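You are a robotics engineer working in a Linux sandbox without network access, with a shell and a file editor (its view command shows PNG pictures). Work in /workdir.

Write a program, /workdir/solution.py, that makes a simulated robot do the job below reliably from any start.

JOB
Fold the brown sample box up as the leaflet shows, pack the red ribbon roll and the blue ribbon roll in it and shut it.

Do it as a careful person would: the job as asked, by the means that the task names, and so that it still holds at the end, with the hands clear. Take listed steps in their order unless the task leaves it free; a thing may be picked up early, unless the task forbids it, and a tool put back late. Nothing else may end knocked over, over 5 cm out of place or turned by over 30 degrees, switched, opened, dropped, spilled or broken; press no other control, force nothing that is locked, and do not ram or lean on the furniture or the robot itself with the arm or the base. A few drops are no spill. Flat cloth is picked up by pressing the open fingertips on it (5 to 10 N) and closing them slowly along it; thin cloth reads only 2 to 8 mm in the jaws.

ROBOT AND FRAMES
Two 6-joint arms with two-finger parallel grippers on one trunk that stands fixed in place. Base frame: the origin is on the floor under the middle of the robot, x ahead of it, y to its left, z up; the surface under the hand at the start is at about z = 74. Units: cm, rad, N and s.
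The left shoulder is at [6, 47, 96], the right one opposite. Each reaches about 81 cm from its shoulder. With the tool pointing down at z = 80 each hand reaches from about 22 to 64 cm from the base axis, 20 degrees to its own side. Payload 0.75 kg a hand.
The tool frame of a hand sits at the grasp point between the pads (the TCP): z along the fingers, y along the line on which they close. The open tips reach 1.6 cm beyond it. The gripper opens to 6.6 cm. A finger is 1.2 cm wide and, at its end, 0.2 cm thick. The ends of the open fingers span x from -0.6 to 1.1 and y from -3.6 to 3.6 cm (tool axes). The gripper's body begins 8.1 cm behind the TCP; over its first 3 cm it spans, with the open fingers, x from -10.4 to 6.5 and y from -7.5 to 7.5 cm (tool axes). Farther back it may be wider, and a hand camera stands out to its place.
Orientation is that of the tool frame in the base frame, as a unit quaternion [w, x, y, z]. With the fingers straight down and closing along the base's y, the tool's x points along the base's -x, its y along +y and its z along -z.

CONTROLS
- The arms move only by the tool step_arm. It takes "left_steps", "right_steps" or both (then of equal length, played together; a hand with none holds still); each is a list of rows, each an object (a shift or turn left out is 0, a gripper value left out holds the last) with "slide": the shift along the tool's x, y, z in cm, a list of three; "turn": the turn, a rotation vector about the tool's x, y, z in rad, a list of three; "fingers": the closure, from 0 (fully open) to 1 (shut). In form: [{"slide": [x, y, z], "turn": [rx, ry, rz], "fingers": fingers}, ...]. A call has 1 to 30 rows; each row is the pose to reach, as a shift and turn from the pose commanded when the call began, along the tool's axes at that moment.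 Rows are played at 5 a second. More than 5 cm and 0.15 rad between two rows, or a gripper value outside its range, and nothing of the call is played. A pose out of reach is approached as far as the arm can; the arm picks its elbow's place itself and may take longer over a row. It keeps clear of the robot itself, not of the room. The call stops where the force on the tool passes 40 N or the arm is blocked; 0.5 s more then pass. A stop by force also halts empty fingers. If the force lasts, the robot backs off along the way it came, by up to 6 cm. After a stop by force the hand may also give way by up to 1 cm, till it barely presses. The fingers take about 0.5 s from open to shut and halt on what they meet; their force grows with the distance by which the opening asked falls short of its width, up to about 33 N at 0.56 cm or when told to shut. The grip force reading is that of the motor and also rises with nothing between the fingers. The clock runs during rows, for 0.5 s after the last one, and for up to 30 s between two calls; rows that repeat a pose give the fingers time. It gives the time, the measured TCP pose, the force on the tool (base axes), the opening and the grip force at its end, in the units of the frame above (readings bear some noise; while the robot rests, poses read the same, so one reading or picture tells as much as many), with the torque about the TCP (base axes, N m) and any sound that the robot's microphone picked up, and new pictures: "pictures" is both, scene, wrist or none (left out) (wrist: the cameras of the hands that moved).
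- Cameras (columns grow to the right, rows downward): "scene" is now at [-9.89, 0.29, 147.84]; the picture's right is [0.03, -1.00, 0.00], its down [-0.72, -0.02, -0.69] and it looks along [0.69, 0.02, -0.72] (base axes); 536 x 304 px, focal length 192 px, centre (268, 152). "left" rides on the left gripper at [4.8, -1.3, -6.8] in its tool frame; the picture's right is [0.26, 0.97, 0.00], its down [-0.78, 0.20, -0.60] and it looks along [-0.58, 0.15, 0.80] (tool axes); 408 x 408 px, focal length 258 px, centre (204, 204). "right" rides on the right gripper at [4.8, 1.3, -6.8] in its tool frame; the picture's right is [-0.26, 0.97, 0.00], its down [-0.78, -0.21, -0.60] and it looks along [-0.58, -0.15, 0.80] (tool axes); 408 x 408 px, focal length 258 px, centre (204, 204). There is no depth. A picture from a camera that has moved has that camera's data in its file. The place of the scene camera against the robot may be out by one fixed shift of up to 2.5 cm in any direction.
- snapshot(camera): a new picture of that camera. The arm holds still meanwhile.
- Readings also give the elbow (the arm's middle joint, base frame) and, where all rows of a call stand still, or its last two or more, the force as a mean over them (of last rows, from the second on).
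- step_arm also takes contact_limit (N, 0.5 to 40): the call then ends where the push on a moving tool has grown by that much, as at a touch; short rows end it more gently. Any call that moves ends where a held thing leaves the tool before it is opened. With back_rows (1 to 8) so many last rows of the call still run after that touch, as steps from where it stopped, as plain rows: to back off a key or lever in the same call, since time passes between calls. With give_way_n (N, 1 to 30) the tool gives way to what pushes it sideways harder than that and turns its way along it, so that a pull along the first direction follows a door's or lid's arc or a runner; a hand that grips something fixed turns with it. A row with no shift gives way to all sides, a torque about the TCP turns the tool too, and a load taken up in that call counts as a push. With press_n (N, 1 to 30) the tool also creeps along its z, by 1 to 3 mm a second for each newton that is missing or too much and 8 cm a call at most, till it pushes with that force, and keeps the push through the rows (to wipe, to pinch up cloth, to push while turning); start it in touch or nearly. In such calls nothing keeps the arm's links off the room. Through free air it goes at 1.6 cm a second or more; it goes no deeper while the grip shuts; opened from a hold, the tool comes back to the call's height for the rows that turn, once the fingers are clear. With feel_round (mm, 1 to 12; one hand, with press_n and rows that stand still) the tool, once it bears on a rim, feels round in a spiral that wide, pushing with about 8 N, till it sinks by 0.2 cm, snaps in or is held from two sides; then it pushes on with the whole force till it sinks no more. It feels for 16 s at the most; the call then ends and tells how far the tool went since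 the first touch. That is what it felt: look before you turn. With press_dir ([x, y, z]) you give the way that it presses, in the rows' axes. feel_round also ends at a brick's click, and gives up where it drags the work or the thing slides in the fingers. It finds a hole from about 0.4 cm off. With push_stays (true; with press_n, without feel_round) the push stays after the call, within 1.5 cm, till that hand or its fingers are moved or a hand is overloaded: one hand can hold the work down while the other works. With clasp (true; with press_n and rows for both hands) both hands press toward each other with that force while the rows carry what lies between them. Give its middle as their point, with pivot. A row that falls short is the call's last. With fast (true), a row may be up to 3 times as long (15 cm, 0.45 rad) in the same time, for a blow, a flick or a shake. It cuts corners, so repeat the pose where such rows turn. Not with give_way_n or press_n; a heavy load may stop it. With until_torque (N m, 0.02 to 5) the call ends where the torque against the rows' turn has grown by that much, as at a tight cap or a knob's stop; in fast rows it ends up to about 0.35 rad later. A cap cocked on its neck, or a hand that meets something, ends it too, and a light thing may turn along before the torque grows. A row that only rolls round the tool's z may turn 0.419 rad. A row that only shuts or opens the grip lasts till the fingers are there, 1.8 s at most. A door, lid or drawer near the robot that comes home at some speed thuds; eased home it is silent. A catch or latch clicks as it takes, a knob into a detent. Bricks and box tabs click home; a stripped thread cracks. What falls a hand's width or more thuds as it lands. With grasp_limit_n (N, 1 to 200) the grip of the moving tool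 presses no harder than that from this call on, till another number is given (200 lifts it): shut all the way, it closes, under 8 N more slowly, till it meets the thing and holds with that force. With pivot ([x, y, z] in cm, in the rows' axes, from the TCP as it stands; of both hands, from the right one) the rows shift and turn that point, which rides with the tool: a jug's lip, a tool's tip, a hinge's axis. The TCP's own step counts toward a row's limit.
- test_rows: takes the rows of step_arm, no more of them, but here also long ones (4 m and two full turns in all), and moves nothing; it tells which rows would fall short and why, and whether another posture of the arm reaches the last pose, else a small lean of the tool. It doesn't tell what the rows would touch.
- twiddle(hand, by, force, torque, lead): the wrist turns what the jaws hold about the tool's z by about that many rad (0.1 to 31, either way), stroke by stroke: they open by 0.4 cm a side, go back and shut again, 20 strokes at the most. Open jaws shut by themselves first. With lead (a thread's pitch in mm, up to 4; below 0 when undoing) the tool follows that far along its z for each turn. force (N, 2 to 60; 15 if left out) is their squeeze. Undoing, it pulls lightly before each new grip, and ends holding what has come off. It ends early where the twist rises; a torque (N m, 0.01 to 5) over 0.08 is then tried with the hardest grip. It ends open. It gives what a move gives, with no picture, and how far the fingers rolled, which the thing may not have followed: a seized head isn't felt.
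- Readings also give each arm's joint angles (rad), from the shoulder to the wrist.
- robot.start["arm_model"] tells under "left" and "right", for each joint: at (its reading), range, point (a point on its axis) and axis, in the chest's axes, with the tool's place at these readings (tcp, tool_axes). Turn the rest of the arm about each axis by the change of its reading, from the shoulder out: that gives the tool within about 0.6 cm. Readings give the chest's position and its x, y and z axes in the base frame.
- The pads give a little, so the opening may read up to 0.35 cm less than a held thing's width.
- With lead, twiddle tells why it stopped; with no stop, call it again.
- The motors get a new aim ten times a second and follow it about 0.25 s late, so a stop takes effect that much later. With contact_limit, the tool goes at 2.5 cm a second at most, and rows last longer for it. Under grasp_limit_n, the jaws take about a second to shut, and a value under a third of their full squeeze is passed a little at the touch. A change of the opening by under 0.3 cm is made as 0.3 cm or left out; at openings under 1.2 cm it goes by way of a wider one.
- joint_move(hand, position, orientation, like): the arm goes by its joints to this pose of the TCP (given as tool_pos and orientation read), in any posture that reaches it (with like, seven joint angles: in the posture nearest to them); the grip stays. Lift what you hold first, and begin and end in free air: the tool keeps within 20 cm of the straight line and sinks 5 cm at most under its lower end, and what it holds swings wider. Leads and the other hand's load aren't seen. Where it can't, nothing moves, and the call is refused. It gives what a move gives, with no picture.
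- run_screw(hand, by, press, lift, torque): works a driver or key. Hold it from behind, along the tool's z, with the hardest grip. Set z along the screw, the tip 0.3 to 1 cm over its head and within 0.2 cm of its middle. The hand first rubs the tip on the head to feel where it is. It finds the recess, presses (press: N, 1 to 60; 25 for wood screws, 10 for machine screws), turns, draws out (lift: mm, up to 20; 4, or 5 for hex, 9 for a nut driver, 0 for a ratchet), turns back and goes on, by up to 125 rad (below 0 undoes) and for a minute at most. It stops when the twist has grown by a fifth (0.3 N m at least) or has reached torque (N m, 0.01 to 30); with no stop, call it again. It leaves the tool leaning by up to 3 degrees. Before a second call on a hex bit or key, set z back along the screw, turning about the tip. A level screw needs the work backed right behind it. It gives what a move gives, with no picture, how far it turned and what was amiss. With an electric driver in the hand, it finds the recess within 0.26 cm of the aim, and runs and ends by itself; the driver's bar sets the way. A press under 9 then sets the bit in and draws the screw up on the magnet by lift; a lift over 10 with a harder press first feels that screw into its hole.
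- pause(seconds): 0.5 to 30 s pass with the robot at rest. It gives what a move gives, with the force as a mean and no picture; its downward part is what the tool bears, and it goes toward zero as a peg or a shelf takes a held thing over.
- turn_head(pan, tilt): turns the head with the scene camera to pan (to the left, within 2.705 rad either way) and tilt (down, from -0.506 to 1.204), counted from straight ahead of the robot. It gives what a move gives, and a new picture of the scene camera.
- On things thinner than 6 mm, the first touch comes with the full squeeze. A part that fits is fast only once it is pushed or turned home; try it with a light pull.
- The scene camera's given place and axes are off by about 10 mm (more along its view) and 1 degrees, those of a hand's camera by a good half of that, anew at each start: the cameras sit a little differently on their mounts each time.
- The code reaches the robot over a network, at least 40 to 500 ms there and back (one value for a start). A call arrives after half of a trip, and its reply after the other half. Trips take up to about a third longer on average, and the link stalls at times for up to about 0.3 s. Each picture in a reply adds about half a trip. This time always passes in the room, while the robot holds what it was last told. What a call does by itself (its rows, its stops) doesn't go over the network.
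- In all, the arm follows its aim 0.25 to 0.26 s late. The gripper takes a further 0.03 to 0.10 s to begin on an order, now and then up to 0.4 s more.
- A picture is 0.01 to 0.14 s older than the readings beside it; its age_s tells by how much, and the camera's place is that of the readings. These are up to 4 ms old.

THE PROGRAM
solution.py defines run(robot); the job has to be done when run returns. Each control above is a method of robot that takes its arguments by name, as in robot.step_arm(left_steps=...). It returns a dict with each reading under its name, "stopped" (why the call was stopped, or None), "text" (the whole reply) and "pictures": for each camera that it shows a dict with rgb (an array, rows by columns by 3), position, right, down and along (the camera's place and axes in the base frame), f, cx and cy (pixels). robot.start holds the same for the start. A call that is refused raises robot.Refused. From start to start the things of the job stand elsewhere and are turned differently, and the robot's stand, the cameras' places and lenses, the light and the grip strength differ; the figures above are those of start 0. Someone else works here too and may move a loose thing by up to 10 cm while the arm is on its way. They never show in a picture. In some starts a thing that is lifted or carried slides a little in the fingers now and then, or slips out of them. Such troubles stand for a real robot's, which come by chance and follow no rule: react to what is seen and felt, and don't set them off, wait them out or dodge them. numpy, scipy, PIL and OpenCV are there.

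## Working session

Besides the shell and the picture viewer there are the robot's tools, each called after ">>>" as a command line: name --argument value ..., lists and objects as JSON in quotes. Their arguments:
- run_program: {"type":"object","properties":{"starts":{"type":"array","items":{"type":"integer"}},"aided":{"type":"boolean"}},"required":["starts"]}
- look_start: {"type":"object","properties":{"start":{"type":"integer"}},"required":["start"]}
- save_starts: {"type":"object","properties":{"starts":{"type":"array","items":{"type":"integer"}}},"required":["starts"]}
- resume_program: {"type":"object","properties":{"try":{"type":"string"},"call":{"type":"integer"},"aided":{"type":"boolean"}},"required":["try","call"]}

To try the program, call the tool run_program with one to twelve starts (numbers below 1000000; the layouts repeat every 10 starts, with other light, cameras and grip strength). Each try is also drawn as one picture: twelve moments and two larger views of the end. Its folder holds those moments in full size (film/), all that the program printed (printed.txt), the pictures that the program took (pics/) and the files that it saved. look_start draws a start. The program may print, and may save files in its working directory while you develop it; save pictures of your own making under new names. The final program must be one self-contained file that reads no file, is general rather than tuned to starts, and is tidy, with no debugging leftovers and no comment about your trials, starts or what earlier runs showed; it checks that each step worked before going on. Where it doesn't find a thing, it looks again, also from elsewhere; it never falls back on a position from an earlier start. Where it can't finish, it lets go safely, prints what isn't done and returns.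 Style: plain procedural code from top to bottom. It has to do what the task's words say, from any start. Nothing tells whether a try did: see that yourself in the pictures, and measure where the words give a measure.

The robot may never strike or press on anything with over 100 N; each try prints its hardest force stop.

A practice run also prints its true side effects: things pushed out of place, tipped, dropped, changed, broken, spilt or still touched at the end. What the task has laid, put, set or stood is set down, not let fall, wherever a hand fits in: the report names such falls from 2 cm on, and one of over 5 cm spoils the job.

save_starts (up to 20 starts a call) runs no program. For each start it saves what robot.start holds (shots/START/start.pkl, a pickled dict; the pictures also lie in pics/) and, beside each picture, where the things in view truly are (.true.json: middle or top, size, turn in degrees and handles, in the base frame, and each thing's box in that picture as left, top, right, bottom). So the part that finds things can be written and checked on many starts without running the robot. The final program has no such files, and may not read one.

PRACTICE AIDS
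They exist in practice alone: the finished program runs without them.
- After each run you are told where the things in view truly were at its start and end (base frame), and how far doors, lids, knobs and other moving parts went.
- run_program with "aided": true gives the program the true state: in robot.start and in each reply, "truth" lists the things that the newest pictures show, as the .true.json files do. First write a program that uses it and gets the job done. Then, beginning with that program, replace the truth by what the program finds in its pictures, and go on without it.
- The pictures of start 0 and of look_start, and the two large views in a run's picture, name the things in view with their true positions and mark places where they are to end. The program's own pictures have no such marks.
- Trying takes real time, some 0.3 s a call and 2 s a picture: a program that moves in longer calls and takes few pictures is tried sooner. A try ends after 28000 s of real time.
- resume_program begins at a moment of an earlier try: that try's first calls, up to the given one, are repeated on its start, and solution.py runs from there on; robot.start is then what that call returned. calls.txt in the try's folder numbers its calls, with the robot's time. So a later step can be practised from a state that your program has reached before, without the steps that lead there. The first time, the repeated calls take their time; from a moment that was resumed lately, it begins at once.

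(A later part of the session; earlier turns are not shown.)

```bash
cd /workdir && cat look.py
```

```text
# ---------------------------------------------------------------- looking

GAZE = unit(vec(-.13, 0, 1))            # the part of a hand's picture that its fingers leave clear
LOOKOUT = {'left': vec(33, 31, 97), 'right': vec(33, -36, 99)}
TILT = .88                              # of the head
PLACE_SPREAD = vec(1, 1, .1)


def travel(h, tip, R):
    """A move through free air, by way of a higher place if anything is in between."""
    other = OTHER[h]
    obstacles = np.vstack([work_balls(), arm_balls(other, joints(other) + S.arm[other].offset, gap(other))])
    start, first, last = tips(h), joints(h) + S.arm[h].offset, solve(h, tip, R)
    if last is None:
        raise Upset

    def clearance(qs):
        path = np.vstack([np.linspace(a, b, 13)[1:] for a, b in zip(qs, qs[1:])])[:-1]
        return min(min(ball_gap(b, obstacles), (b[:, 2] - b[:, 3]).min() - TABLE, room_gap(b))
                   for b in (arm_balls(h, q, gap(h)) for q in path))

    routes = [[]]
    for rise in (5, 10, 16):
        for shift in vec(0, 0, rise), vec(0, -8 * MIRROR[h], rise), vec(-8, 0, rise):
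            routes += [[(start[0] + shift, start[1])], [(tip + shift, R)], [(start[0] + shift, start[1]), (tip + shift, R)]]
    best, choice = -np.inf, []
    for route in routes:
        qs = [solve(h, *pose) for pose in route]
        if all(ease(h, q) > 0 for q in qs):
            room = clearance([first, *qs, last])
            if room > best + .3:
                best, choice = room, route
            if best > 2.5:
                break
    for pose in choice + [(tip, R)]:
        goto(h, *pose)


def gazing(target, tip, right):
    """The hand's orientation that shows the target from this place."""
    return frame(target - tip, right) @ frame(GAZE, vec(0, 1, 0)).T


def park(h):
    """Out of the way, with open fingers and the box in view."""
    tip = LOOKOUT[h]
    R = gazing(at(0, 3 + 4 * MIRROR[h], 2), tip, vec(MIRROR[h], 0, 0))
    if np.linalg.norm(tips(h)[0] - tip) > 3 or np.linalg.norm(rotvec(tips(h)[1].T @ R)) > .15:
        travel(h, tip, R)
    if gap(h) < FULL_GAP - .3:
        nudge(h, gaps=FULL_GAP, hold=1)


def calibration_poses(h, count):
    """Views of the blank in postures as unlike each other as can be."""
    obstacles, poses, postures = work_balls(), [], []
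    for target in (at(0, -9), at(0, 6), at(0, 23)):
        for side in (-50, 0, 50):
            for _, R in leanings(h, target, (0, 20, 40, 55), side=side):
                for distance in (16, 24):
                    pose = target - distance * R @ GAZE, R
                    in_the_open = pose[0][0] > DECK[0] + 6 and pose[0][2] > TABLE + 11
                    if in_the_open and comfort(h, [pose], FULL_GAP, obstacles) > 2.5:
                        poses.append(pose)
                        postures.append(solve(h, *pose) * (2, 2, 2, 1, 1.5, .7))
                        break
    postures = np.array(postures)
    chosen = [np.linalg.norm(postures - postures.mean(0), axis=1).argmin()]
    while len(chosen) < count:
        chosen.append(np.linalg.norm(postures[:, None] - postures[chosen], axis=2).min(1).argmax())
    return [poses[k] for k in sorted(chosen, key=lambda k: postures[k][5])]


def accept(state):
    S.place, S.angles = vec(*state[:2], state[2] % (2 * np.pi)), dict(zip(HINGES, state[3:]))


def settle(angles):
    """These creases are known, and stay as they are till they are worked on."""
    S.angles.update(angles)
    S.loose -= set(angles)
    S.expected = {name: angle for name, angle in S.expected.items() if name not in angles}


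def block_of(centre):
    """Points on the two rims of a roll that lies there."""
    ring = [ROLL_WIDTH / 2 * vec(np.cos(a), np.sin(a), 0) for a in np.arange(0, 6.28, .2)]
    return np.array([vec(*centre, TABLE + z) + p for z in (0, ROLL_HEIGHT) for p in ring])


def hull(points):
    return cv2.convexHull(points.reshape(-1, 2).astype(np.float32))


def roll_shown_by(view, outline):
    """Where a roll lies that shows like this, and the share that the two outlines have in common."""
    def under(shape):
        m = cv2.moments(shape)
        return ground(view, vec(m['m10'], m['m01']) / (m['m00'] + 1e-9), ROLL_HEIGHT / 2)[:2]

    centre = under(outline)
    for _ in range(2):
        centre = centre + under(outline) - under(hull(project(view, block_of(centre))))
    model = hull(project(view, block_of(centre)))
    common = cv2.intersectConvexConvex(outline, model)[0]
    return centre, common / (cv2.contourArea(outline) + cv2.contourArea(model) - common)


def find_roll(view, colour):
    """The place and fit of the patch on the table that is most like that roll, or None."""
    red, green, blue = np.log(view.rgb).transpose(2, 0, 1)
    if colour == 'red':
        tint = red - np.maximum(green, blue) - (green - blue).clip(0) - .27
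    else:
        tint = blue - np.maximum(red, green) - .14
    mask = np.uint8((tint > 0) & (view.rgb.max(2) > .2))
    labels = cv2.connectedComponents(cv2.morphologyEx(mask, cv2.MORPH_CLOSE, np.ones((3, 3))))[1]
    found = []
    for k in np.flatnonzero(np.bincount(labels.ravel())[1:] > 15) + 1:
        patch = labels == k
        centre, fit = roll_shown_by(view, hull(np.argwhere(patch)[:, None, ::-1] + [(-.4, 0), (.4, 0), (0, -.4), (0, .4)]))
        on_table = 18 < centre[0] < 80 and abs(centre[1]) < 65 and mapped(S.footing, centre) > (-1 if fit > .7 else 4)
        if on_table and fit > .3 and np.percentile(tint[patch], 75) > .07:
            found.append((centre, fit))
    return max(found, key=lambda f: f[1], default=None)


def chart_table(views):
    """Map how far each spot is from the table's edge, and from things that are no part of the job."""
    x, y = np.mgrid[:CHART[0], :CHART[1]]
    spots = np.dstack([x, y - CHART[1] // 2, np.full(CHART, TABLE)])
    top, busy = np.zeros((2, *CHART), np.uint8)

    def disc(size):
        return cv2.getStructuringElement(cv2.MORPH_ELLIPSE, (size, size))

    for view in views:
        view.eye = eye(view)
        uv, job = project(view, spots), silhouette(view, stacked_frames(box_state()))
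        for centre in S.rolls.values():
            cv2.fillConvexPoly(job, cv2.convexHull(project(view, block_of(centre)).astype(np.int32)), 1)
        seen = sample(1 - cv2.dilate(view.hidden.astype(np.float32), disc(7)), uv) > .9
        top |= seen & (sample(view.rgb[..., 1], uv) > .5)
        marked = sample(view.edges[..., 0] + view.edges[..., 2], uv) > .06 ** 2
        busy[seen] = (marked & (sample(cv2.dilate(job, disc(9)), uv) == 0))[seen]
    parts = cv2.connectedComponents(cv2.morphologyEx(top, cv2.MORPH_OPEN, disc(5)))[1]
    table = np.zeros(CHART, np.uint8)
    cv2.fillConvexPoly(table, cv2.convexHull(cv2.findNonZero(np.uint8(parts == mapped(parts, at(0, 0))))), 1)
    S.footing = cv2.distanceTransform(table, cv2.DIST_L2, 5) - cv2.distanceTransform(1 - table, cv2.DIST_L2, 5)
    busy = cv2.morphologyEx(busy & (S.footing > 4), cv2.MORPH_CLOSE, disc(7))
    count, parts = cv2.connectedComponents(cv2.morphologyEx(busy, cv2.MORPH_OPEN, disc(9)))     # lines are only shadows
    covered = np.zeros(CHART, np.uint8)
    for k in range(1, count):
        cv2.fillConvexPoly(covered, cv2.convexHull(cv2.findNonZero(busy & cv2.dilate(np.uint8(parts == k), disc(5)))), 1)
    sight = spots.reshape(-1, 3) - views[0].eye[1]      # a thing may rise steeply from its near edge on
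    sight /= np.hypot(sight[:, :1], sight[:, 1:2])
    depth = sum(mapped(covered, spots.reshape(-1, 3) - k * sight) for k in range(10)).reshape(CHART)
    S.elbow_room = distance_transform_edt(np.arange(HEADROOM) >= 3 * (covered * depth)[..., None])


def fits(views, state):
    """Whether the pictures show card, and hardly any table, within the box's outline."""
    card = empty = 0
    for view in views:
        inside = view.card[silhouette(view, stacked_frames(state)) > 0]
        card, empty = card + (inside > 0).sum() / view.scale ** 2, empty + (inside < 0).sum() / view.scale ** 2
    return card > 90 * len(views) and empty < .13 * card


def box_moved():
    view, state = picture('scene'), box_state()
    best, shift = align(view, state)
    here = (view.card * silhouette(view, stacked_frames(state))).sum()
    return np.linalg.norm(shift) > .9 * view.scale and best - here > 20 * view.scale ** 2


def track(views, expected):
    """Fit the box to the pictures, starting from where it was and what should have happened to it."""
    before = box_state()
    hoped = np.r_[S.place, [expected.get(name, S.angles[name]) for name in HINGES]]
    loose = [k for k, name in enumerate(HINGES, 3) if name in S.loose]
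    toll = np.where(before == hoped, .12, .04)[3:]

    def merit(state):
        return agreement(views, state) - toll @ np.minimum(np.abs(state - before), np.abs(state - hoped) + 2)[3:]

    def placed(state):
        return refine(views, state, np.r_[PLACE_SPREAD, 0 * state[3:]], (.9, .5))[0]

    def scan(state, keys, step):
        trials = [state]
        for k in keys:
            low = -40 if 'ear' in HINGES[k - 3] else -8 * (state[k] > 8)
            angles = np.arange(low, 126, step)
            if len(keys) > 1:
                angles = angles[angles < max(before[k], hoped[k]) + 35]
            trials = [np.r_[trial[:k], angle, trial[k + 1:]] for trial in trials for angle in angles]
        return max([state] + trials, key=merit)

    def polished(state):
        for k in loose:
            parent = PANELS[HINGES[k - 3]].parent
            if hoped[k] != before[k] and parent in expected:
                state = scan(state, (HINGES.index(parent) + 3, k), 9)
        for _ in range(2):
            first = state
            for k in loose:
                state = scan(state, (k,), 6)
            spread = np.r_[PLACE_SPREAD, [6. * (k in loose) for k in range(3, len(state))]]
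            state = refine(views, state, spread, (.7, .45, .3))[0]
            if np.abs(state - first)[3:].max() < 10:
                break
        return state

    seeds = [hoped, (hoped + before) / 2, before] if expected else [before]
    seeds += [search(views[0], seed, range(-12, 13, 4)) for seed in seeds]
    seeds = sorted(map(placed, seeds), key=merit, reverse=True)
    state = polished(seeds[0])
    return state if fits(views, state) else max([state, *map(polished, seeds[1:])], key=merit)


def gather():
    """Pictures from the head, and from each hand that is free to withdraw."""
    free = [h for h in HANDS if h not in S.busy]
    for h in sorted(free, key=lambda h: -np.linalg.norm(tips(h)[0] - LOOKOUT[h])):
        park(h)
    call('pause', seconds=.5)
    return [picture(camera) for camera in ('scene', *free)]


def note_rolls(views):
    for colour in COLOURS:
        found = [f for f in (find_roll(view, colour) for view in views) if f]
        S.rolls.pop(colour, None)
        if found:
            S.rolls[colour] = max(found, key=lambda f: f[1])[0]


def glances():
    """Pictures from the head turned this way and that; it ends turned as before."""
    for pan, tilt in ((.6, TILT), (-.6, TILT), (0, TILT - .3), (0, TILT + .25)):
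        view = digest('scene', call('turn_head', pan=pan, tilt=tilt)['pictures']['scene'])
        call('turn_head', pan=0, tilt=TILT)
        yield view


def look():
    """Bring up to date where the box and the rolls are, and how far each crease is folded."""
    expected, S.expected, elsewhere = S.expected, {}, glances()
    S.loose |= set(expected)
    for attempt in range(5):
        try:
            views = gather()
        except Upset:
            withdraw()
            continue
        state = track(views, expected)
        if fits(views, state):
            accept(state)
            note_rolls(views)
            return
        withdraw()
        S.place = search(next(elsewhere) if attempt else views[0], box_state(), range(0, 360, 10))[:3]
    raise GiveUp('the box is not to be seen')


def seek_roll(colour):
    elsewhere = glances()
    while colour not in S.rolls:
        view = next(elsewhere, None)
        if view is None:
            raise GiveUp('the %s roll is not to be seen' % colour)
        found = find_roll(view, colour)
        if found:
            S.rolls[colour] = found[0]


def calibrate():
    """Find the errors of the cameras and the joints from many views of the flat blank. False if it moved meanwhile."""
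    views, known = [], (S.errors, S.known)
    for h in HANDS:
        for pose in calibration_poses(h, 7):
            travel(h, *pose)
            call('pause', seconds=.5)
            views.append(picture(h))
        park(h)
        if box_moved():
            return False
    views += gather()
    state = box_state()
    shifts = [align(view, state)[1] for view in views]
    state, miss = refine(views, state, np.r_[3 * PLACE_SPREAD, 0 * state[3:]], (1.5, 1.2, .8, .5, .4), True, shifts)
    if miss > .6:
        S.errors, S.known = known
        return False
    for h in HANDS:
        S.arm[h].offset = S.errors[CAMERAS[h]][6:]
        take_stock(h)
    accept(state)
    return True


def survey():
    """Find the blank, the rolls, the table's edges and the leaflet, and calibrate."""
    first = digest('scene', call('turn_head', pan=0, tilt=TILT)['pictures']['scene'])
    accept(search(first, box_state(), range(0, 360, 10)))
    elsewhere = glances()
    for _ in range(4):
        try:
            views = gather()
            state = search(views[0], box_state(), range(0, 360, 10))
            state = refine(views[:1], state, np.r_[2 * PLACE_SPREAD, 0 * state[3:]], (2, 1, .5))[0]
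            if not fits(views[:1], state):
                accept(search(next(elsewhere), state, range(0, 360, 10)))
                continue
            accept(state)
            note_rolls(views[:1])
            chart_table([first, views[0]])
            if calibrate():
                views = gather()
                note_rolls(views)
                chart_table([first, views[0]])
                return
        except Upset:
            withdraw()
    raise GiveUp('the flat box is not to be seen')
```

```bash
cd /workdir && cat steps.py
```

```text
# ---------------------------------------------------------------- placing the work within reach

AMPLE = 1.5         # more margin than this is no better
EASY = .7           # a plan with this score needs no better place


def arrive(h, tip, R):
    """Go to where a piece of work begins, and make sure that the box is still there."""
    if OTHER[h] not in S.busy:
        park(OTHER[h])
    travel(h, tip, R)
    if not S.busy and box_moved():
        raise Upset


def approach(h, tip, R, opening, stop=1.):
    """From above down to just over that pose."""
    arrive(h, tip + 9 * UP, R)
    if abs(gap(h) - opening) > 1.5:
        nudge(h, gaps=opening)
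    follow(h, [(tip + stop * UP, R)], 1.5, gaps=opening)


def leanings(h, point, leans, turns=(0, 90, 180, 270), side=0):
    """Orientations that point down, and by these angles away from the shoulder."""
    away = about(UP, side) @ unit((point - S.arm[h].shoulder) * (1, 1, 0))
    for lean in leans:
        for turn in turns:
            yield lean, about(np.cross(away, UP), lean) @ frame(-UP, about(UP, turn) @ away)


def option(margin, drawback=0., **details):
    """One way to do a piece of work. It scores its least margin, less a share for what speaks against it."""
    margin = min(margin, AMPLE)
    return SimpleNamespace(margin=margin, score=margin - drawback * max(margin, 0) / AMPLE, **details)


def best_of(options):
    return max(options, key=lambda c: c.score, default=option(-9))


def depend(plan, part):
    """A plan is no better than this part of it."""
    plan.margin, plan.score = min(plan.margin, part.margin), min(plan.score, part.score)
    return part


def feasible(plan):
    if plan.margin < 0:
        raise Upset
    return plan


def haul(h, shift, press):
    """Drag the pinned card along."""
    goal = tips(h)[0] + shift
    for _ in range(4):
        left = (goal - tips(h)[0]) * (1, 1, 0)
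        far = np.linalg.norm(left)
        if far < .8:
            break
        slide(h, left * (1 + .5 / far), press, int(far / .9) + 2, hold=1)


def drag(shift):
    obstacles, choices = work_balls(), []
    for h in HANDS:
        for y in (0, -3, 3):
            point = at(0, y, CARD)
            for lean, R in leanings(h, point, (0, 15, 30)):
                margin = min(comfort(h, [(point, R)], 0, obstacles),
                             comfort(h, [(point + shift, R)], 0, obstacles + (*shift, 0)))
                choices.append(option(margin, (lean + abs(y)) / 60, h=h, pose=(point, R)))
    plan = feasible(best_of(choices))
    approach(plan.h, *plan.pose, 0)
    bear_down(plan.h, 8)
    before = tips(plan.h)[0]
    haul(plan.h, shift, 8)
    S.place[:2] += (tips(plan.h)[0] - before)[:2]
    lift(plan.h, 9)


def footprint(place):
    """Points all round the box, if it stood there."""
    R, p = stacked_frames(np.r_[place, box_state()[3:]])
    return np.einsum('nij,nj->ni', R[RIM_PANEL], RIM_POINT) + p[RIM_PANEL]


def places_between(start, goal, count=5):
    turn = (goal[2] - start[2] + np.pi) % (2 * np.pi) - np.pi
    return np.linspace(start, (goal[0], goal[1], start[2] + turn), count)


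def room_at(place, rolls):
    """The box's least margin there to the table's edge, the leaflet and these rolls."""
    rim = footprint(place)
    margins = [mapped(S.footing, rim[RIM_PANEL == 0]).min() - 1, mapped(S.elbow_room, rim).min() - 2.5]
    return min(margins + [np.linalg.norm(rim[:, :2] - roll, axis=1).min() - 4.5 for roll in rolls])


def has_room(start, goal, rolls):
    least = min(room_at(start, rolls), 0)
    return all(room_at(place, rolls) >= least for place in places_between(start, goal)[1:])


def work_place():
    """Where both arms work best, with the lid to the robot's right, as far as the table allows."""
    places = [vec(x, y, np.radians(turn)) for x in (38, 40, 42, 44) for y in range(-16, 5, 2) for turn in (180, 170, 160)]
    return min(places, key=lambda p: abs(p[0] - 40) / 4 + abs(p[1]) / 6 + 5 * (np.pi - p[2])
               + 3 * max(1 - room_at(p, []), 0))


def standing_sides():
    return [side for side in SIDES if S.angles[SIDES[side] + ' side'] > 60]


def plan_carry(sides, goal=None):
    """Take a standing side between the fingers and slide the box along by it."""
    obstacles, choices = work_balls(), []
    places = [S.place] if goal is None else places_between(S.place, goal, 4)
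    for side in sides:
        for h in HANDS:
            for y in (-3, 3):
                for lean in (-30, -15, 0, 15, 30):
                    for flip in (1, -1):
                        tip, R = vec(7.8 * side, y, 2.3), about((1, 0, 0), lean) @ frame(-UP, vec(flip, 0, 0))
                        poses = [(vec(p[0], p[1], TABLE) + rz(p[2]) @ tip, rz(p[2]) @ R) for p in places]
                        margin = min(comfort(h, poses[:1], 5, obstacles), comfort(h, poses, 5, obstacles[-1:]))
                        choices.append(option(margin, (lean / 60) ** 2, h=h, poses=poses, goal=places[-1]))
    return best_of(choices)


def take_side(plan):
    h, (tip, R) = feasible(plan).h, plan.poses[-1]
    approach(h, *plan.poses[0], 5.4, stop=0)
    nudge(h, gaps=0, hold=5, grasp_limit_n=20)
    follow(h, plan.poses, .8, 3, hold=1)
    nudge(h, gaps=4, hold=2)
    S.place = plan.goal.copy()
    follow(h, [(tip + 9 * UP, R)], 1.5)


def carry(goal):
    """To the goal, or as far towards it as one hand reaches."""
    for part in places_between(S.place, goal, 4)[:0:-1]:
        plan = plan_carry(standing_sides(), part)
        if plan.score > .3:
            break
    take_side(plan)


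def arrange(planner, *arguments):
    """A plan for the next piece of work; the box is moved first if it lies awkwardly."""
    plan = planner(*arguments)
    if plan.score >= EASY:
        return plan
    place, best, goal = S.place.copy(), plan.score + .25, None
    loose = [centre for colour, centre in S.rolls.items() if not packed(colour)]
    middle, turns = (work_place(), (0, -.17, .17, -.35, .35)) if standing_sides() else (place, (0,))
    steps = [vec(x, y, turn) for x in range(-12, 13, 3) for y in range(-12, 13, 3) for turn in turns]
    steps = sorted(((np.linalg.norm(step * (1, 1, 20)), step) for step in steps), key=lambda s: s[0])
    for far, step in islice((s for s in steps if has_room(place, middle + s[1], loose)), 120):
        if goal is not None and best > EASY + .2 - far / 20:
            break
        S.place = middle + step
        score = planner(*arguments).score - far / 40
        if score > best:
            best, goal = score, S.place
    S.place = place
    if goal is not None:
        if standing_sides() and plan_carry(standing_sides(), goal).score > .3:
            carry(goal)
        else:
            drag((goal - place) * (1, 1, 0))
        look()
        plan = planner(*arguments)
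    return feasible(plan)


def erect(side):
    """A side that has sagged outward is gripped upright; the crease's friction keeps it there."""
    take_side(arrange(plan_carry, [side]))


# ---------------------------------------------------------------- raising a panel with one hand
# One fingertip pins the card inside the crease, the other takes the panel's edge, and the hand
# rolls about the first. Card springs back by a good third, so it takes several strokes.

PIN = 23            # N
SQUEEZE = 17        # N
ROLL = 36           # degrees
BEND_ROLL = 34


def sprung(angle):
    """Where a crease comes to rest that was bent so far."""
    return .64 * (angle - 10)


def astride(pin, R, out, axis, roll, opening):
    """The hand's pose with one fingertip on the pin point."""
    turn = about(axis, roll)
    return pin + turn @ out * opening / 2, turn @ R


def plan_pinch(name, inside, span, path, shoves):
    """A hand that goes through these rolls and openings, pinning the card so far inside the crease."""
    crease, out, axis = crease_of('wall top' if name == 'inner wall' else name)
    footing = mapped(S.footing, crease)[0] / 2
    leeway = max(mapped(S.elbow_room, footprint(S.place) - 2 * out).min() - 1, .3)      # the box gives as it is worked on
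    obstacles, choices = work_balls([name]), []
    for h in HANDS:
        for lean in range(-30, 31, 10):
            for along in (0,) if name == 'inner wall' else (-2, 0, 2):
                for flip in (1, -1):
                    R = about(out, lean) @ frame(-UP, flip * out)
                    pin = crease + along * axis - inside * out + CARD / 2 * UP
                    poses = [astride(pin, R, out, axis, *state) for state in path]
                    shoved = [(tip - shove * out, turned) for (tip, turned), shove in zip(poses, shoves)]
                    margin = min(comfort(h, poses, 4, obstacles), comfort(h, shoved, 4, obstacles[-1:]), footing, leeway)
                    choices.append(option(margin, (lean / 32) ** 2 + abs(along) / 20, h=h, R=R, pin=pin))
    plan = best_of(choices)
    vars(plan).update(out=out, axis=axis, inside=inside, span=span)
    return plan


def plan_stroke(name):
    width, angle = PANELS[name].width, S.angles[name]
    if name == 'inner wall':
        width, angle = width + .6, angle + S.angles['wall top']
    flat = angle < 7
    reach = width * np.cos(np.radians(angle)) + CARD / 2 * np.sin(np.radians(angle)) + (.55 if flat else .7)
    inside = min(FULL_GAP - reach, 1.5)
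    span = inside + reach
    plan = plan_pinch(name, inside, span, ((-5, span), (ROLL / 2, span - 1), (ROLL + 2, 3)), (-.5, 2, 3))
    plan.width, plan.flat = width, flat
    return plan


def bend_path(name, furthest, inside):
    """Rolls and openings that bend a standing panel on: first the outer pad takes its edge, then the fingertip its face."""
    first, radius, path = min(S.angles[name], 90), inside * np.sin(np.radians(BEND_ROLL)), []
    for angle in np.linspace(first, furthest, int((furthest - first) / 4) + 2):
        a, t = np.radians((angle, np.interp(angle, (first, 90 + BEND_ROLL), (2, BEND_ROLL))))
        if angle < 90 + BEND_ROLL:
            opening = inside * np.cos(t) + PANELS[name].width * np.cos(a - t) + CARD / 2
        else:
            across = inside + radius * np.cos(a) + CARD / 2 * np.sin(a)
            rise = radius * np.sin(a) - CARD / 2 * (1 + np.cos(a))
            t, opening = np.arctan2(rise, across), np.hypot(rise, across)
        path.append((np.degrees(t), min(opening - .15, FULL_GAP)))
    return path


def plan_bend(name, furthest):
    reach = PANELS[name].width * max(np.cos(np.radians(S.angles[name])), 0) + CARD / 2 + .6
    inside = min(FULL_GAP - reach, 4.3)
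    return plan_pinch(name, inside, FULL_GAP, [(1, FULL_GAP), *bend_path(name, furthest, inside)[::-5][::-1]], ())


def finger(plan, side, pose):
    """The outer (+1) or the inner (-1) fingertip."""
    return pose[0] + side * pose[1] @ plan.R.T @ plan.out * gap(plan.h) / 2


def rolled(plan, pose):
    return np.degrees(np.arcsin((pose[1] @ plan.R.T @ plan.out)[2] / np.cross(plan.axis, plan.out)[2]))


def trace(plan, path, press, hold=0, **options):
    """Keep the pinning fingertip still through these rolls and openings."""
    aim = S.arm[plan.h].pose
    pin, lead = finger(plan, -1, aim), rolled(plan, aim) - rolled(plan, tips(plan.h))
    poses = [astride(pin, plan.R, plan.out, plan.axis, roll + lead, opening) for roll, opening in path]
    nudge(plan.h, poses, press, [opening for _, opening in path], hold, **options)


def stroke(name):
    plan = arrange(plan_stroke, name)
    h, out, axis, arm = plan.h, plan.out, plan.axis, S.arm[plan.h]
    approach(h, *astride(plan.pin, plan.R, out, axis, -5 if plan.flat else 1, plan.span), plan.span)
    S.expected = {name: S.angles[name] if plan.flat else 73}
    bear_down(h, PIN)
    if plan.flat:       # roll till the inner fingertip takes the load; past the table's edge it has it from the start
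        first = S.now[h + '_moment'] @ axis
        for _ in range(10 if first > -.03 * PIN else 4):
            nudge(h, swing(h, finger(plan, 1, arm.pose), axis, .6, 1), PIN, hold=1)
            if S.now[h + '_moment'] @ axis < first - .04 * PIN:
                break
    landed = finger(plan, -1, tips(h))
    slight = name == 'inner wall' and not plan.flat     # raised far, it would be in the way of the ears
    closure = plan.width - 1.75 if slight else .62 * plan.inside
    gripping = max(plan.width - 2, closure + .3)        # a narrower opening means that the edge has slipped
    squeeze = 9 if plan.flat else SQUEEZE               # the full squeeze at once would pull the pin over the crease
    slide(h, -(.4 if plan.flat or slight else 1.4) * out, PIN, gaps=closure, hold=3, grasp_limit_n=squeeze)
    start = finger(plan, -1, tips(h))
    for k in range(7):
        slide(h, -.8 * out, PIN, 3, hold=1, grasp_limit_n=min(squeeze + 3 * k, SQUEEZE))
        if (start - finger(plan, -1, tips(h))) @ out > .3:
            break
    kept = ROLL * slight        # how far the edge has been raised
    for _ in range(5):
        step = min(13, ROLL - rolled(plan, tips(h)))
        if step < 2 or (plan.flat or slight) and gap(h) < gripping:
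            break
        arc = swing(h, finger(plan, -1, arm.pose), axis, step, 1.5 if plan.flat else 2.5)
        nudge(h, drifting(arc, -.045 * step * out), PIN, grasp_limit_n=SQUEEZE)
        if gap(h) > gripping:
            kept = max(kept, rolled(plan, tips(h)))
    nudge(h, press=PIN, hold=10)
    if plan.flat or slight or gap(h) > gripping:
        settle({name: max(S.angles[name], sprung(S.angles[name] + kept))})
    slide(h, 1.5 * out, 7, hold=1)
    trace(plan, np.linspace((rolled(plan, tips(h)), gap(h)), (3, plan.span), 17)[1:], 7)
    haul(h, out * ((landed - finger(plan, -1, tips(h))) @ out), 7)
    lift(h, 9)


def bend(name, furthest):
    plan = arrange(plan_bend, name, furthest)
    h = plan.h
    approach(h, *astride(plan.pin, plan.R, plan.out, plan.axis, 1, plan.span), plan.span)
    ears = {ear: -5. for ear in HINGES if PANELS[ear].parent == name and abs(S.angles[ear]) < 30}
    S.expected = {name: sprung(furthest - 12), **ears}
    bear_down(h, 15)
    path = bend_path(name, furthest, plan.inside + (plan.pin - finger(plan, -1, tips(h))) @ plan.out)
    trace(plan, path, PIN, 8, grasp_limit_n=25)
    trace(plan, path[::-2] + [(2, plan.span)], 8)
    lift(h, 9)
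```

```bash
cd /workdir && cat front.py
```

```text
# ---------------------------------------------------------------- work with one hand holding the floor down

FRONT = 'front wall', 'wall top', 'inner wall'
ENDS = {1: 'back', -1: 'front'}


def finger_points(sides):
    """The edges of the fingers on these sides (+1, -1) of the tool's y, from the middle of the pad's end."""
    return np.array([(x, y * (.21 + .43 * d), -d) for d in np.arange(0, 6.1, .5)
                     for x in (-.49 - .36 * d, .49 + .22 * d) for y in (0, *sides)])


def girth(R, normal, along, extent, sides=(1, -1)):
    """How far the fingers stand out from their tip towards a panel that reaches so far along them."""
    points = finger_points(sides) @ R.T
    return (points[points @ along <= extent] @ normal).max()


def spot(name, angles, x, y, z=CARD / 2):
    """A point of a panel, given on the flat blank, and the panel's axes, with these creases changed."""
    R, p = panel_frames(S.place, {**S.angles, **dict(angles)})[name]
    return p + R @ vec(x, y, z), R


def plan_hold(h, end):
    """Shut fingers on the floor, leaning away from the end of the box that is worked on."""
    point, obstacles, choices = at(0, -4.5 * end, CARD), work_balls(), []
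    for side in range(-60, 61, 20):
        for lean, R in leanings(h, point, (20, 32), range(0, 360, 30), side):
            margin = comfort(h, [(point, R)], 0, obstacles)
            if margin > 0:
                balls = arm_balls(h, solve(h, point, R), 0)
                into = ((balls[:, :3] - at(0, 0)) @ way(0, end) + balls[:, 3]).max()
                choices.append(option(min(margin, 1), max(into + 3, 0) / 8 + lean / 400, h=h, pose=(point, R), balls=balls))
    return best_of(choices)


def plan_end(end):
    """The hold that leaves the other hand most room for all that is to be done at that end."""
    choices = []
    for h in HANDS:
        hold = plan_hold(h, end)
        hold.score, jobs = hold.margin, [(plan_ear, side, end) for side in SIDES if S.angles[ear_name(side, end)] < 60]
        if end < 0:
            jobs += [(plan_break,), (plan_front,)] if curl() < CURLED else [(plan_front,)]
        for planner, *arguments in jobs:
            if hold.margin > -1:
                depend(hold, planner(hold, *arguments))
        choices.append(hold)
    return best_of(choices)


def held(planner, *arguments):
    """Have one hand hold the floor down as this planner has it, unless it does so already."""
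    if S.hold is None or S.hold.kind != (planner, arguments):
        if S.hold:
            let_up()
            look()
        hold = arrange(planner, *arguments)
        approach(hold.h, *hold.pose, 0)
        bear_down(hold.h, PIN)
        nudge(hold.h, press=PIN, hold=2, push_stays=True)
        hold.kind, S.hold, S.busy = (planner, arguments), hold, {hold.h}
        look()
        if S.hold is None:
            raise Upset
    return S.hold


def let_up():
    if S.hold:
        h, S.hold = S.hold.h, None
        slide(h, -(PIN - 6) * give(h), 6, 3, hold=1)
        lift(h, 9)
        S.busy = set()


def push_along(plan, back):
    """Come down at the first pose, go through the others, ease off to one of them and rise."""
    h = feasible(plan).h
    approach(h, *plan.poses[0], plan.gaps[0], stop=0)
    for k in range(1, len(plan.poses)):
        if strive(h, *plan.poses[k], plan.gaps[k], 3 if k == len(plan.poses) - 1 else 1, 2) > 1.8:
            break
    for k in range(k - 1, back - 1 if k > back else -1, -1):
        follow(h, [plan.poses[k]], .8, gaps=plan.gaps[k])
    follow(h, [(plan.poses[k][0] + 9 * UP, plan.poses[k][1])], 1.5)


# ---------------------------------------------------------------- the ears

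def ear_name(side, end):
    return '%s %s ear' % (SIDES[side], ENDS[end])


def plan_ear(hold, side, end):
    """One pad pushes the ear round, low down: pushed high up, the side would tip in and ground it."""
    name = ear_name(side, end)
    h, obstacles, choices = OTHER[hold.h], work_balls(), []
    angles = np.linspace(S.angles[name], 156 if end > 0 else 168, 9)
    spots = [spot(name, {name: angle}, 8.9 * side, 12.2 * end) for angle in angles]
    for lean in (15, 25, 35):
        for first, last in ((14, -22), (14, -8), (6, -22), (6, -8), (0, -15)):
            for flip in (1, -1):
                poses, gaps, high = [], [], 0
                for k, (point, panel) in enumerate(spots):
                    tilt = np.interp(angles[k], (30, 130), (first, last))
                    R = about(way(-end, 0), lean) @ about(way(0, side), tilt) @ frame(-UP, way(side * flip, 0))
                    normal, along = panel[:, 2], side * panel[:, 0]
                    off = girth(R, normal, along, 3.5, [flip])
                    high = max(high, (off - girth(R, normal, along, .8, [flip])) * (1 if angles[k] < 60 else .4))
                    opening = np.interp(angles[k], (75, 115), (3, 0))
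                    finger = point - normal * (off + CARD / 2 + 1.2 * (k == 0))
                    finger[2] = max(finger[2], TABLE + 1.1)
                    poses.append((finger - flip * R[:, 1] * opening / 2, R))
                    gaps.append(opening)
                choices.append(option(comfort(h, poses[::2], 2, obstacles, hold.balls), high + lean / 400,
                                      h=h, poses=poses, gaps=gaps, back=np.abs(angles - 72).argmin()))
    return best_of(choices)


def fold_ear(side, end):
    plan = plan_ear(held(plan_end, end), side, end)
    S.expected = {ear_name(side, end): 82}
    push_along(plan, plan.back)


# ---------------------------------------------------------------- the front wall

CURLED, HANGING = 80, 150       # the inner wall points into the box; it hangs down inside the front wall
# Front wall, wall top and inner wall as they go over, with the hand's lean and opening.
ROLL_OVER = [(80, 0, 52, -45, 6), (90, 5, 60, -42, 6.5), (90, 15, 80, -36, 6.5), (90, 35, 90, -28, 5.6),
             (90, 55, 95, -18, 4), (90, 70, 98, -8, 2.2), (90, 85, 95, 0, 1.2)]


def curl():
    """How far the inner wall is turned against the front wall: the pictures tell this better than either crease."""
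    return S.angles['wall top'] + S.angles['inner wall']


def plan_break(hold):
    """Take the inner wall by its faces and lift the front wall by it. On the way back the inner wall is creased:
    left straight, it would shove the ears inward and land on them."""
    h, obstacles, choices = OTHER[hold.h], work_balls(FRONT), []
    first = S.angles['front wall']
    states = [(first, 0, max(40 - first, S.angles['inner wall'])), (max(first, 20), 0, 36), (max(first, 42), 0, 22),
              (65, 0, 10), (86, 0, -4), (56, 0, 32), (30, 8, 74)]
    spots = [spot('inner wall', zip(FRONT, state), 0, -16.3) for state in states]
    for tilt in range(-20, 31, 10):
        for flip in (1, -1):
            poses = [(point, about(way(0, 1), tilt) @ frame(R[:, 1], flip * R[:, 2])) for point, R in spots]
            tip, R = poses[-1]
            leave = [(tip - 3.3 * R[:, 2], R), (tip - 3.3 * R[:, 2] + 5 * UP, poses[-3][1])]
            margin = min(comfort(h, poses, 3, obstacles, hold.balls), comfort(h, leave, 3, obstacles) + 1)
            choices.append(option(margin, (tilt / 60) ** 2, h=h, poses=poses, leave=leave))
    return best_of(choices)


def raise_front():
    plan = feasible(plan_break(held(plan_end, -1)))
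    h, (tip, R) = plan.h, plan.poses[0]
    arrive(h, tip - 8 * R[:, 2] + 2 * UP, R)
    S.expected = {'front wall': 36, 'inner wall': 33}
    follow(h, [(tip - 4 * R[:, 2], R), (tip, R)], 1.2, gaps=4.5)
    nudge(h, gaps=0, hold=4, grasp_limit_n=200)
    for pose in plan.poses[1:-2]:
        strive(h, *pose, 0, 2, 2.5)
    follow(h, plan.poses[-2:], 1, hold=3)
    nudge(h, gaps=5, hold=2)
    follow(h, plan.leave, 1.5)


def plan_seat(h, other):
    """Shut fingers laid across the top of the front wall from inside the box."""
    obstacles, choices = work_balls(FRONT), []
    for x in (-4, -2.5, 2.5, 4):
        for swing_by in (-30, -15, 0, 15, 30):
            for lean in (62, 67):
                for turn in (0, 180):
                    R = about(UP, swing_by) @ about(way(-1, 0), lean) @ frame(-UP, about(UP, turn) @ way(0, 1))
                    under = finger_points((1, -1)) @ R.T
                    under = under[np.abs(under @ way(0, 1) - 1.5) < .5]
                    tip = at(x, -7.6, 5.6) - 1.5 * way(0, 1) - under[:, 2].min() * UP
                    margin = comfort(h, [(tip, R), (tip + 4 * UP, R)], 0, obstacles, other)
                    choices.append(option(margin, abs(swing_by) / 100 + abs(lean - 67) / 30, h=h, pose=(tip, R)))
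    return best_of(choices)


def front_path():
    """The way of the fingertip that pushes the inner wall up, over and down, with the hand's lean and opening.
    A curled wall would only fold further, so then the other finger keeps close and raises the front wall."""
    if curl() > HANGING:
        return [(at(0, -7.8 + opening / 2, 2), 0, opening) for opening in (4.5, 1.2)]
    now = vec(S.angles['front wall'], max(curl() - 70, 0), min(curl(), 70), -45, 0)
    path = np.array(ROLL_OVER, float)
    path[:, 1:3] = np.maximum(path[:, 1:3], now[1:3])
    path = np.vstack([now, now, (now + path[0]) / 2, path])
    if curl() > CURLED:
        path[:, 4] = 6, 4.6, 4.2, *(.5 + .6 * path[3:, 4])
    return [(spot('inner wall', zip(FRONT, state), 0, -16.4 if k < 3 else -16.9, -2.5 if k == 0 else -.2)[0], *state[3:])
            for k, state in enumerate(path)]


def plan_front(hold):
    h, path, obstacles, choices = OTHER[hold.h], front_path(), work_balls(FRONT), []
    inward, axis = way(0, 1), way(-1, 0)
    for flip in (1, -1):
        rolls, seats = [], []
        for tilt in range(-20, 31, 10):
            R = about(inward, tilt) @ frame(-UP, flip * inward)
            poses = [astride(point, R, -inward, axis, *hand) for point, *hand in path]
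            rolls.append(option(comfort(h, poses, 2, obstacles, hold.balls), (tilt / 90) ** 2,
                                h=h, poses=poses, gaps=[opening for _, _, opening in path]))
        for x, tilt in ((3, 28), (3, 18), (-3, -12), (-3, -22)):
            pose = at(x, -7.75, 2.3), about(inward, tilt) @ frame(-UP, flip * inward)
            clasp = option(comfort(h, [pose], 1.5, obstacles, hold.balls))
            if clasp.margin > 0:
                seats.append(plan_seat(hold.h, arm_balls(h, solve(h, *pose), 1.5)))
                seats[-1].clasp = pose
                depend(seats[-1], clasp)
        plan = best_of(rolls)
        plan.seat = depend(plan, best_of(seats))
        choices.append(plan)
    return best_of(choices)


def press_ridge(h, tip, R):
    strive(h, tip + .9 * UP, R, 0, 2, 1.5)
    for force in (5, 12, 19, 26, 26):
        slide(h, (tip - tips(h)[0]) * (1.3, 1.3, 0) + .25 * way(0, 1) * (force > 5), force, 3, hold=2 + 3 * (force == 5))


def ease_off(h):
    slide(h, -.5 * way(0, 1), 5, 3, hold=2)
    lift(h, 1.2)


def roll_over():
    """Roll the inner wall over. Its top is creased with the jaws loose, then the tabs are pressed into their slots."""
    plan = feasible(plan_front(held(plan_end, -1)))
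    jaws, h, (tip, R), clasp = plan.h, plan.seat.h, plan.seat.pose, plan.seat.clasp
    approach(jaws, *plan.poses[0], plan.gaps[0], stop=0)
    S.expected, S.clicks = dict(zip(FRONT, (90, 88, 92))), 0
    for pose, opening in zip(plan.poses[1:], plan.gaps[1:]):
        short = strive(jaws, *pose, opening, 2, 2, grasp_limit_n=200)
        if short > (1.2 if opening > 5 else 1.9) or gap(jaws) > opening + 1.3:      # it has jammed
            raise Upset
    follow(jaws, [clasp], 1, 4, 1.7)
    if strive(jaws, *clasp, 1.7, 3, 2) > 1.5:
        raise Upset
    let_up()
    goto(h, tip + 6 * UP, R)
    S.busy = {h}
    press_ridge(h, tip, R)
    for _ in range(4):
        ease_off(h)
        nudge(jaws, gaps=0, hold=4, grasp_limit_n=200)
        if not .5 < gap(jaws) < 1.6:        # the folded wall isn't between them
            raise Upset
        nudge(jaws, gaps=0, hold=3, grasp_limit_n=5)
        ridge = tip + way(0, 1) * ((tips(jaws)[0] - at(0, -7.8)) @ way(0, 1))
        press_ridge(h, ridge, R)
        nudge(jaws, gaps=3, hold=2)
        slide(h, (ridge - tips(h)[0]) * (1.3, 1.3, 0) + .25 * way(0, 1), 26, 3, hold=6)
        if S.clicks >= 2:
            break
    follow(jaws, [(clasp[0] - 9 * clasp[1][:, 2], clasp[1])], 1.5)
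    ease_off(h)
    follow(h, [(ridge + 7 * UP, R)])
    S.busy = set()
```

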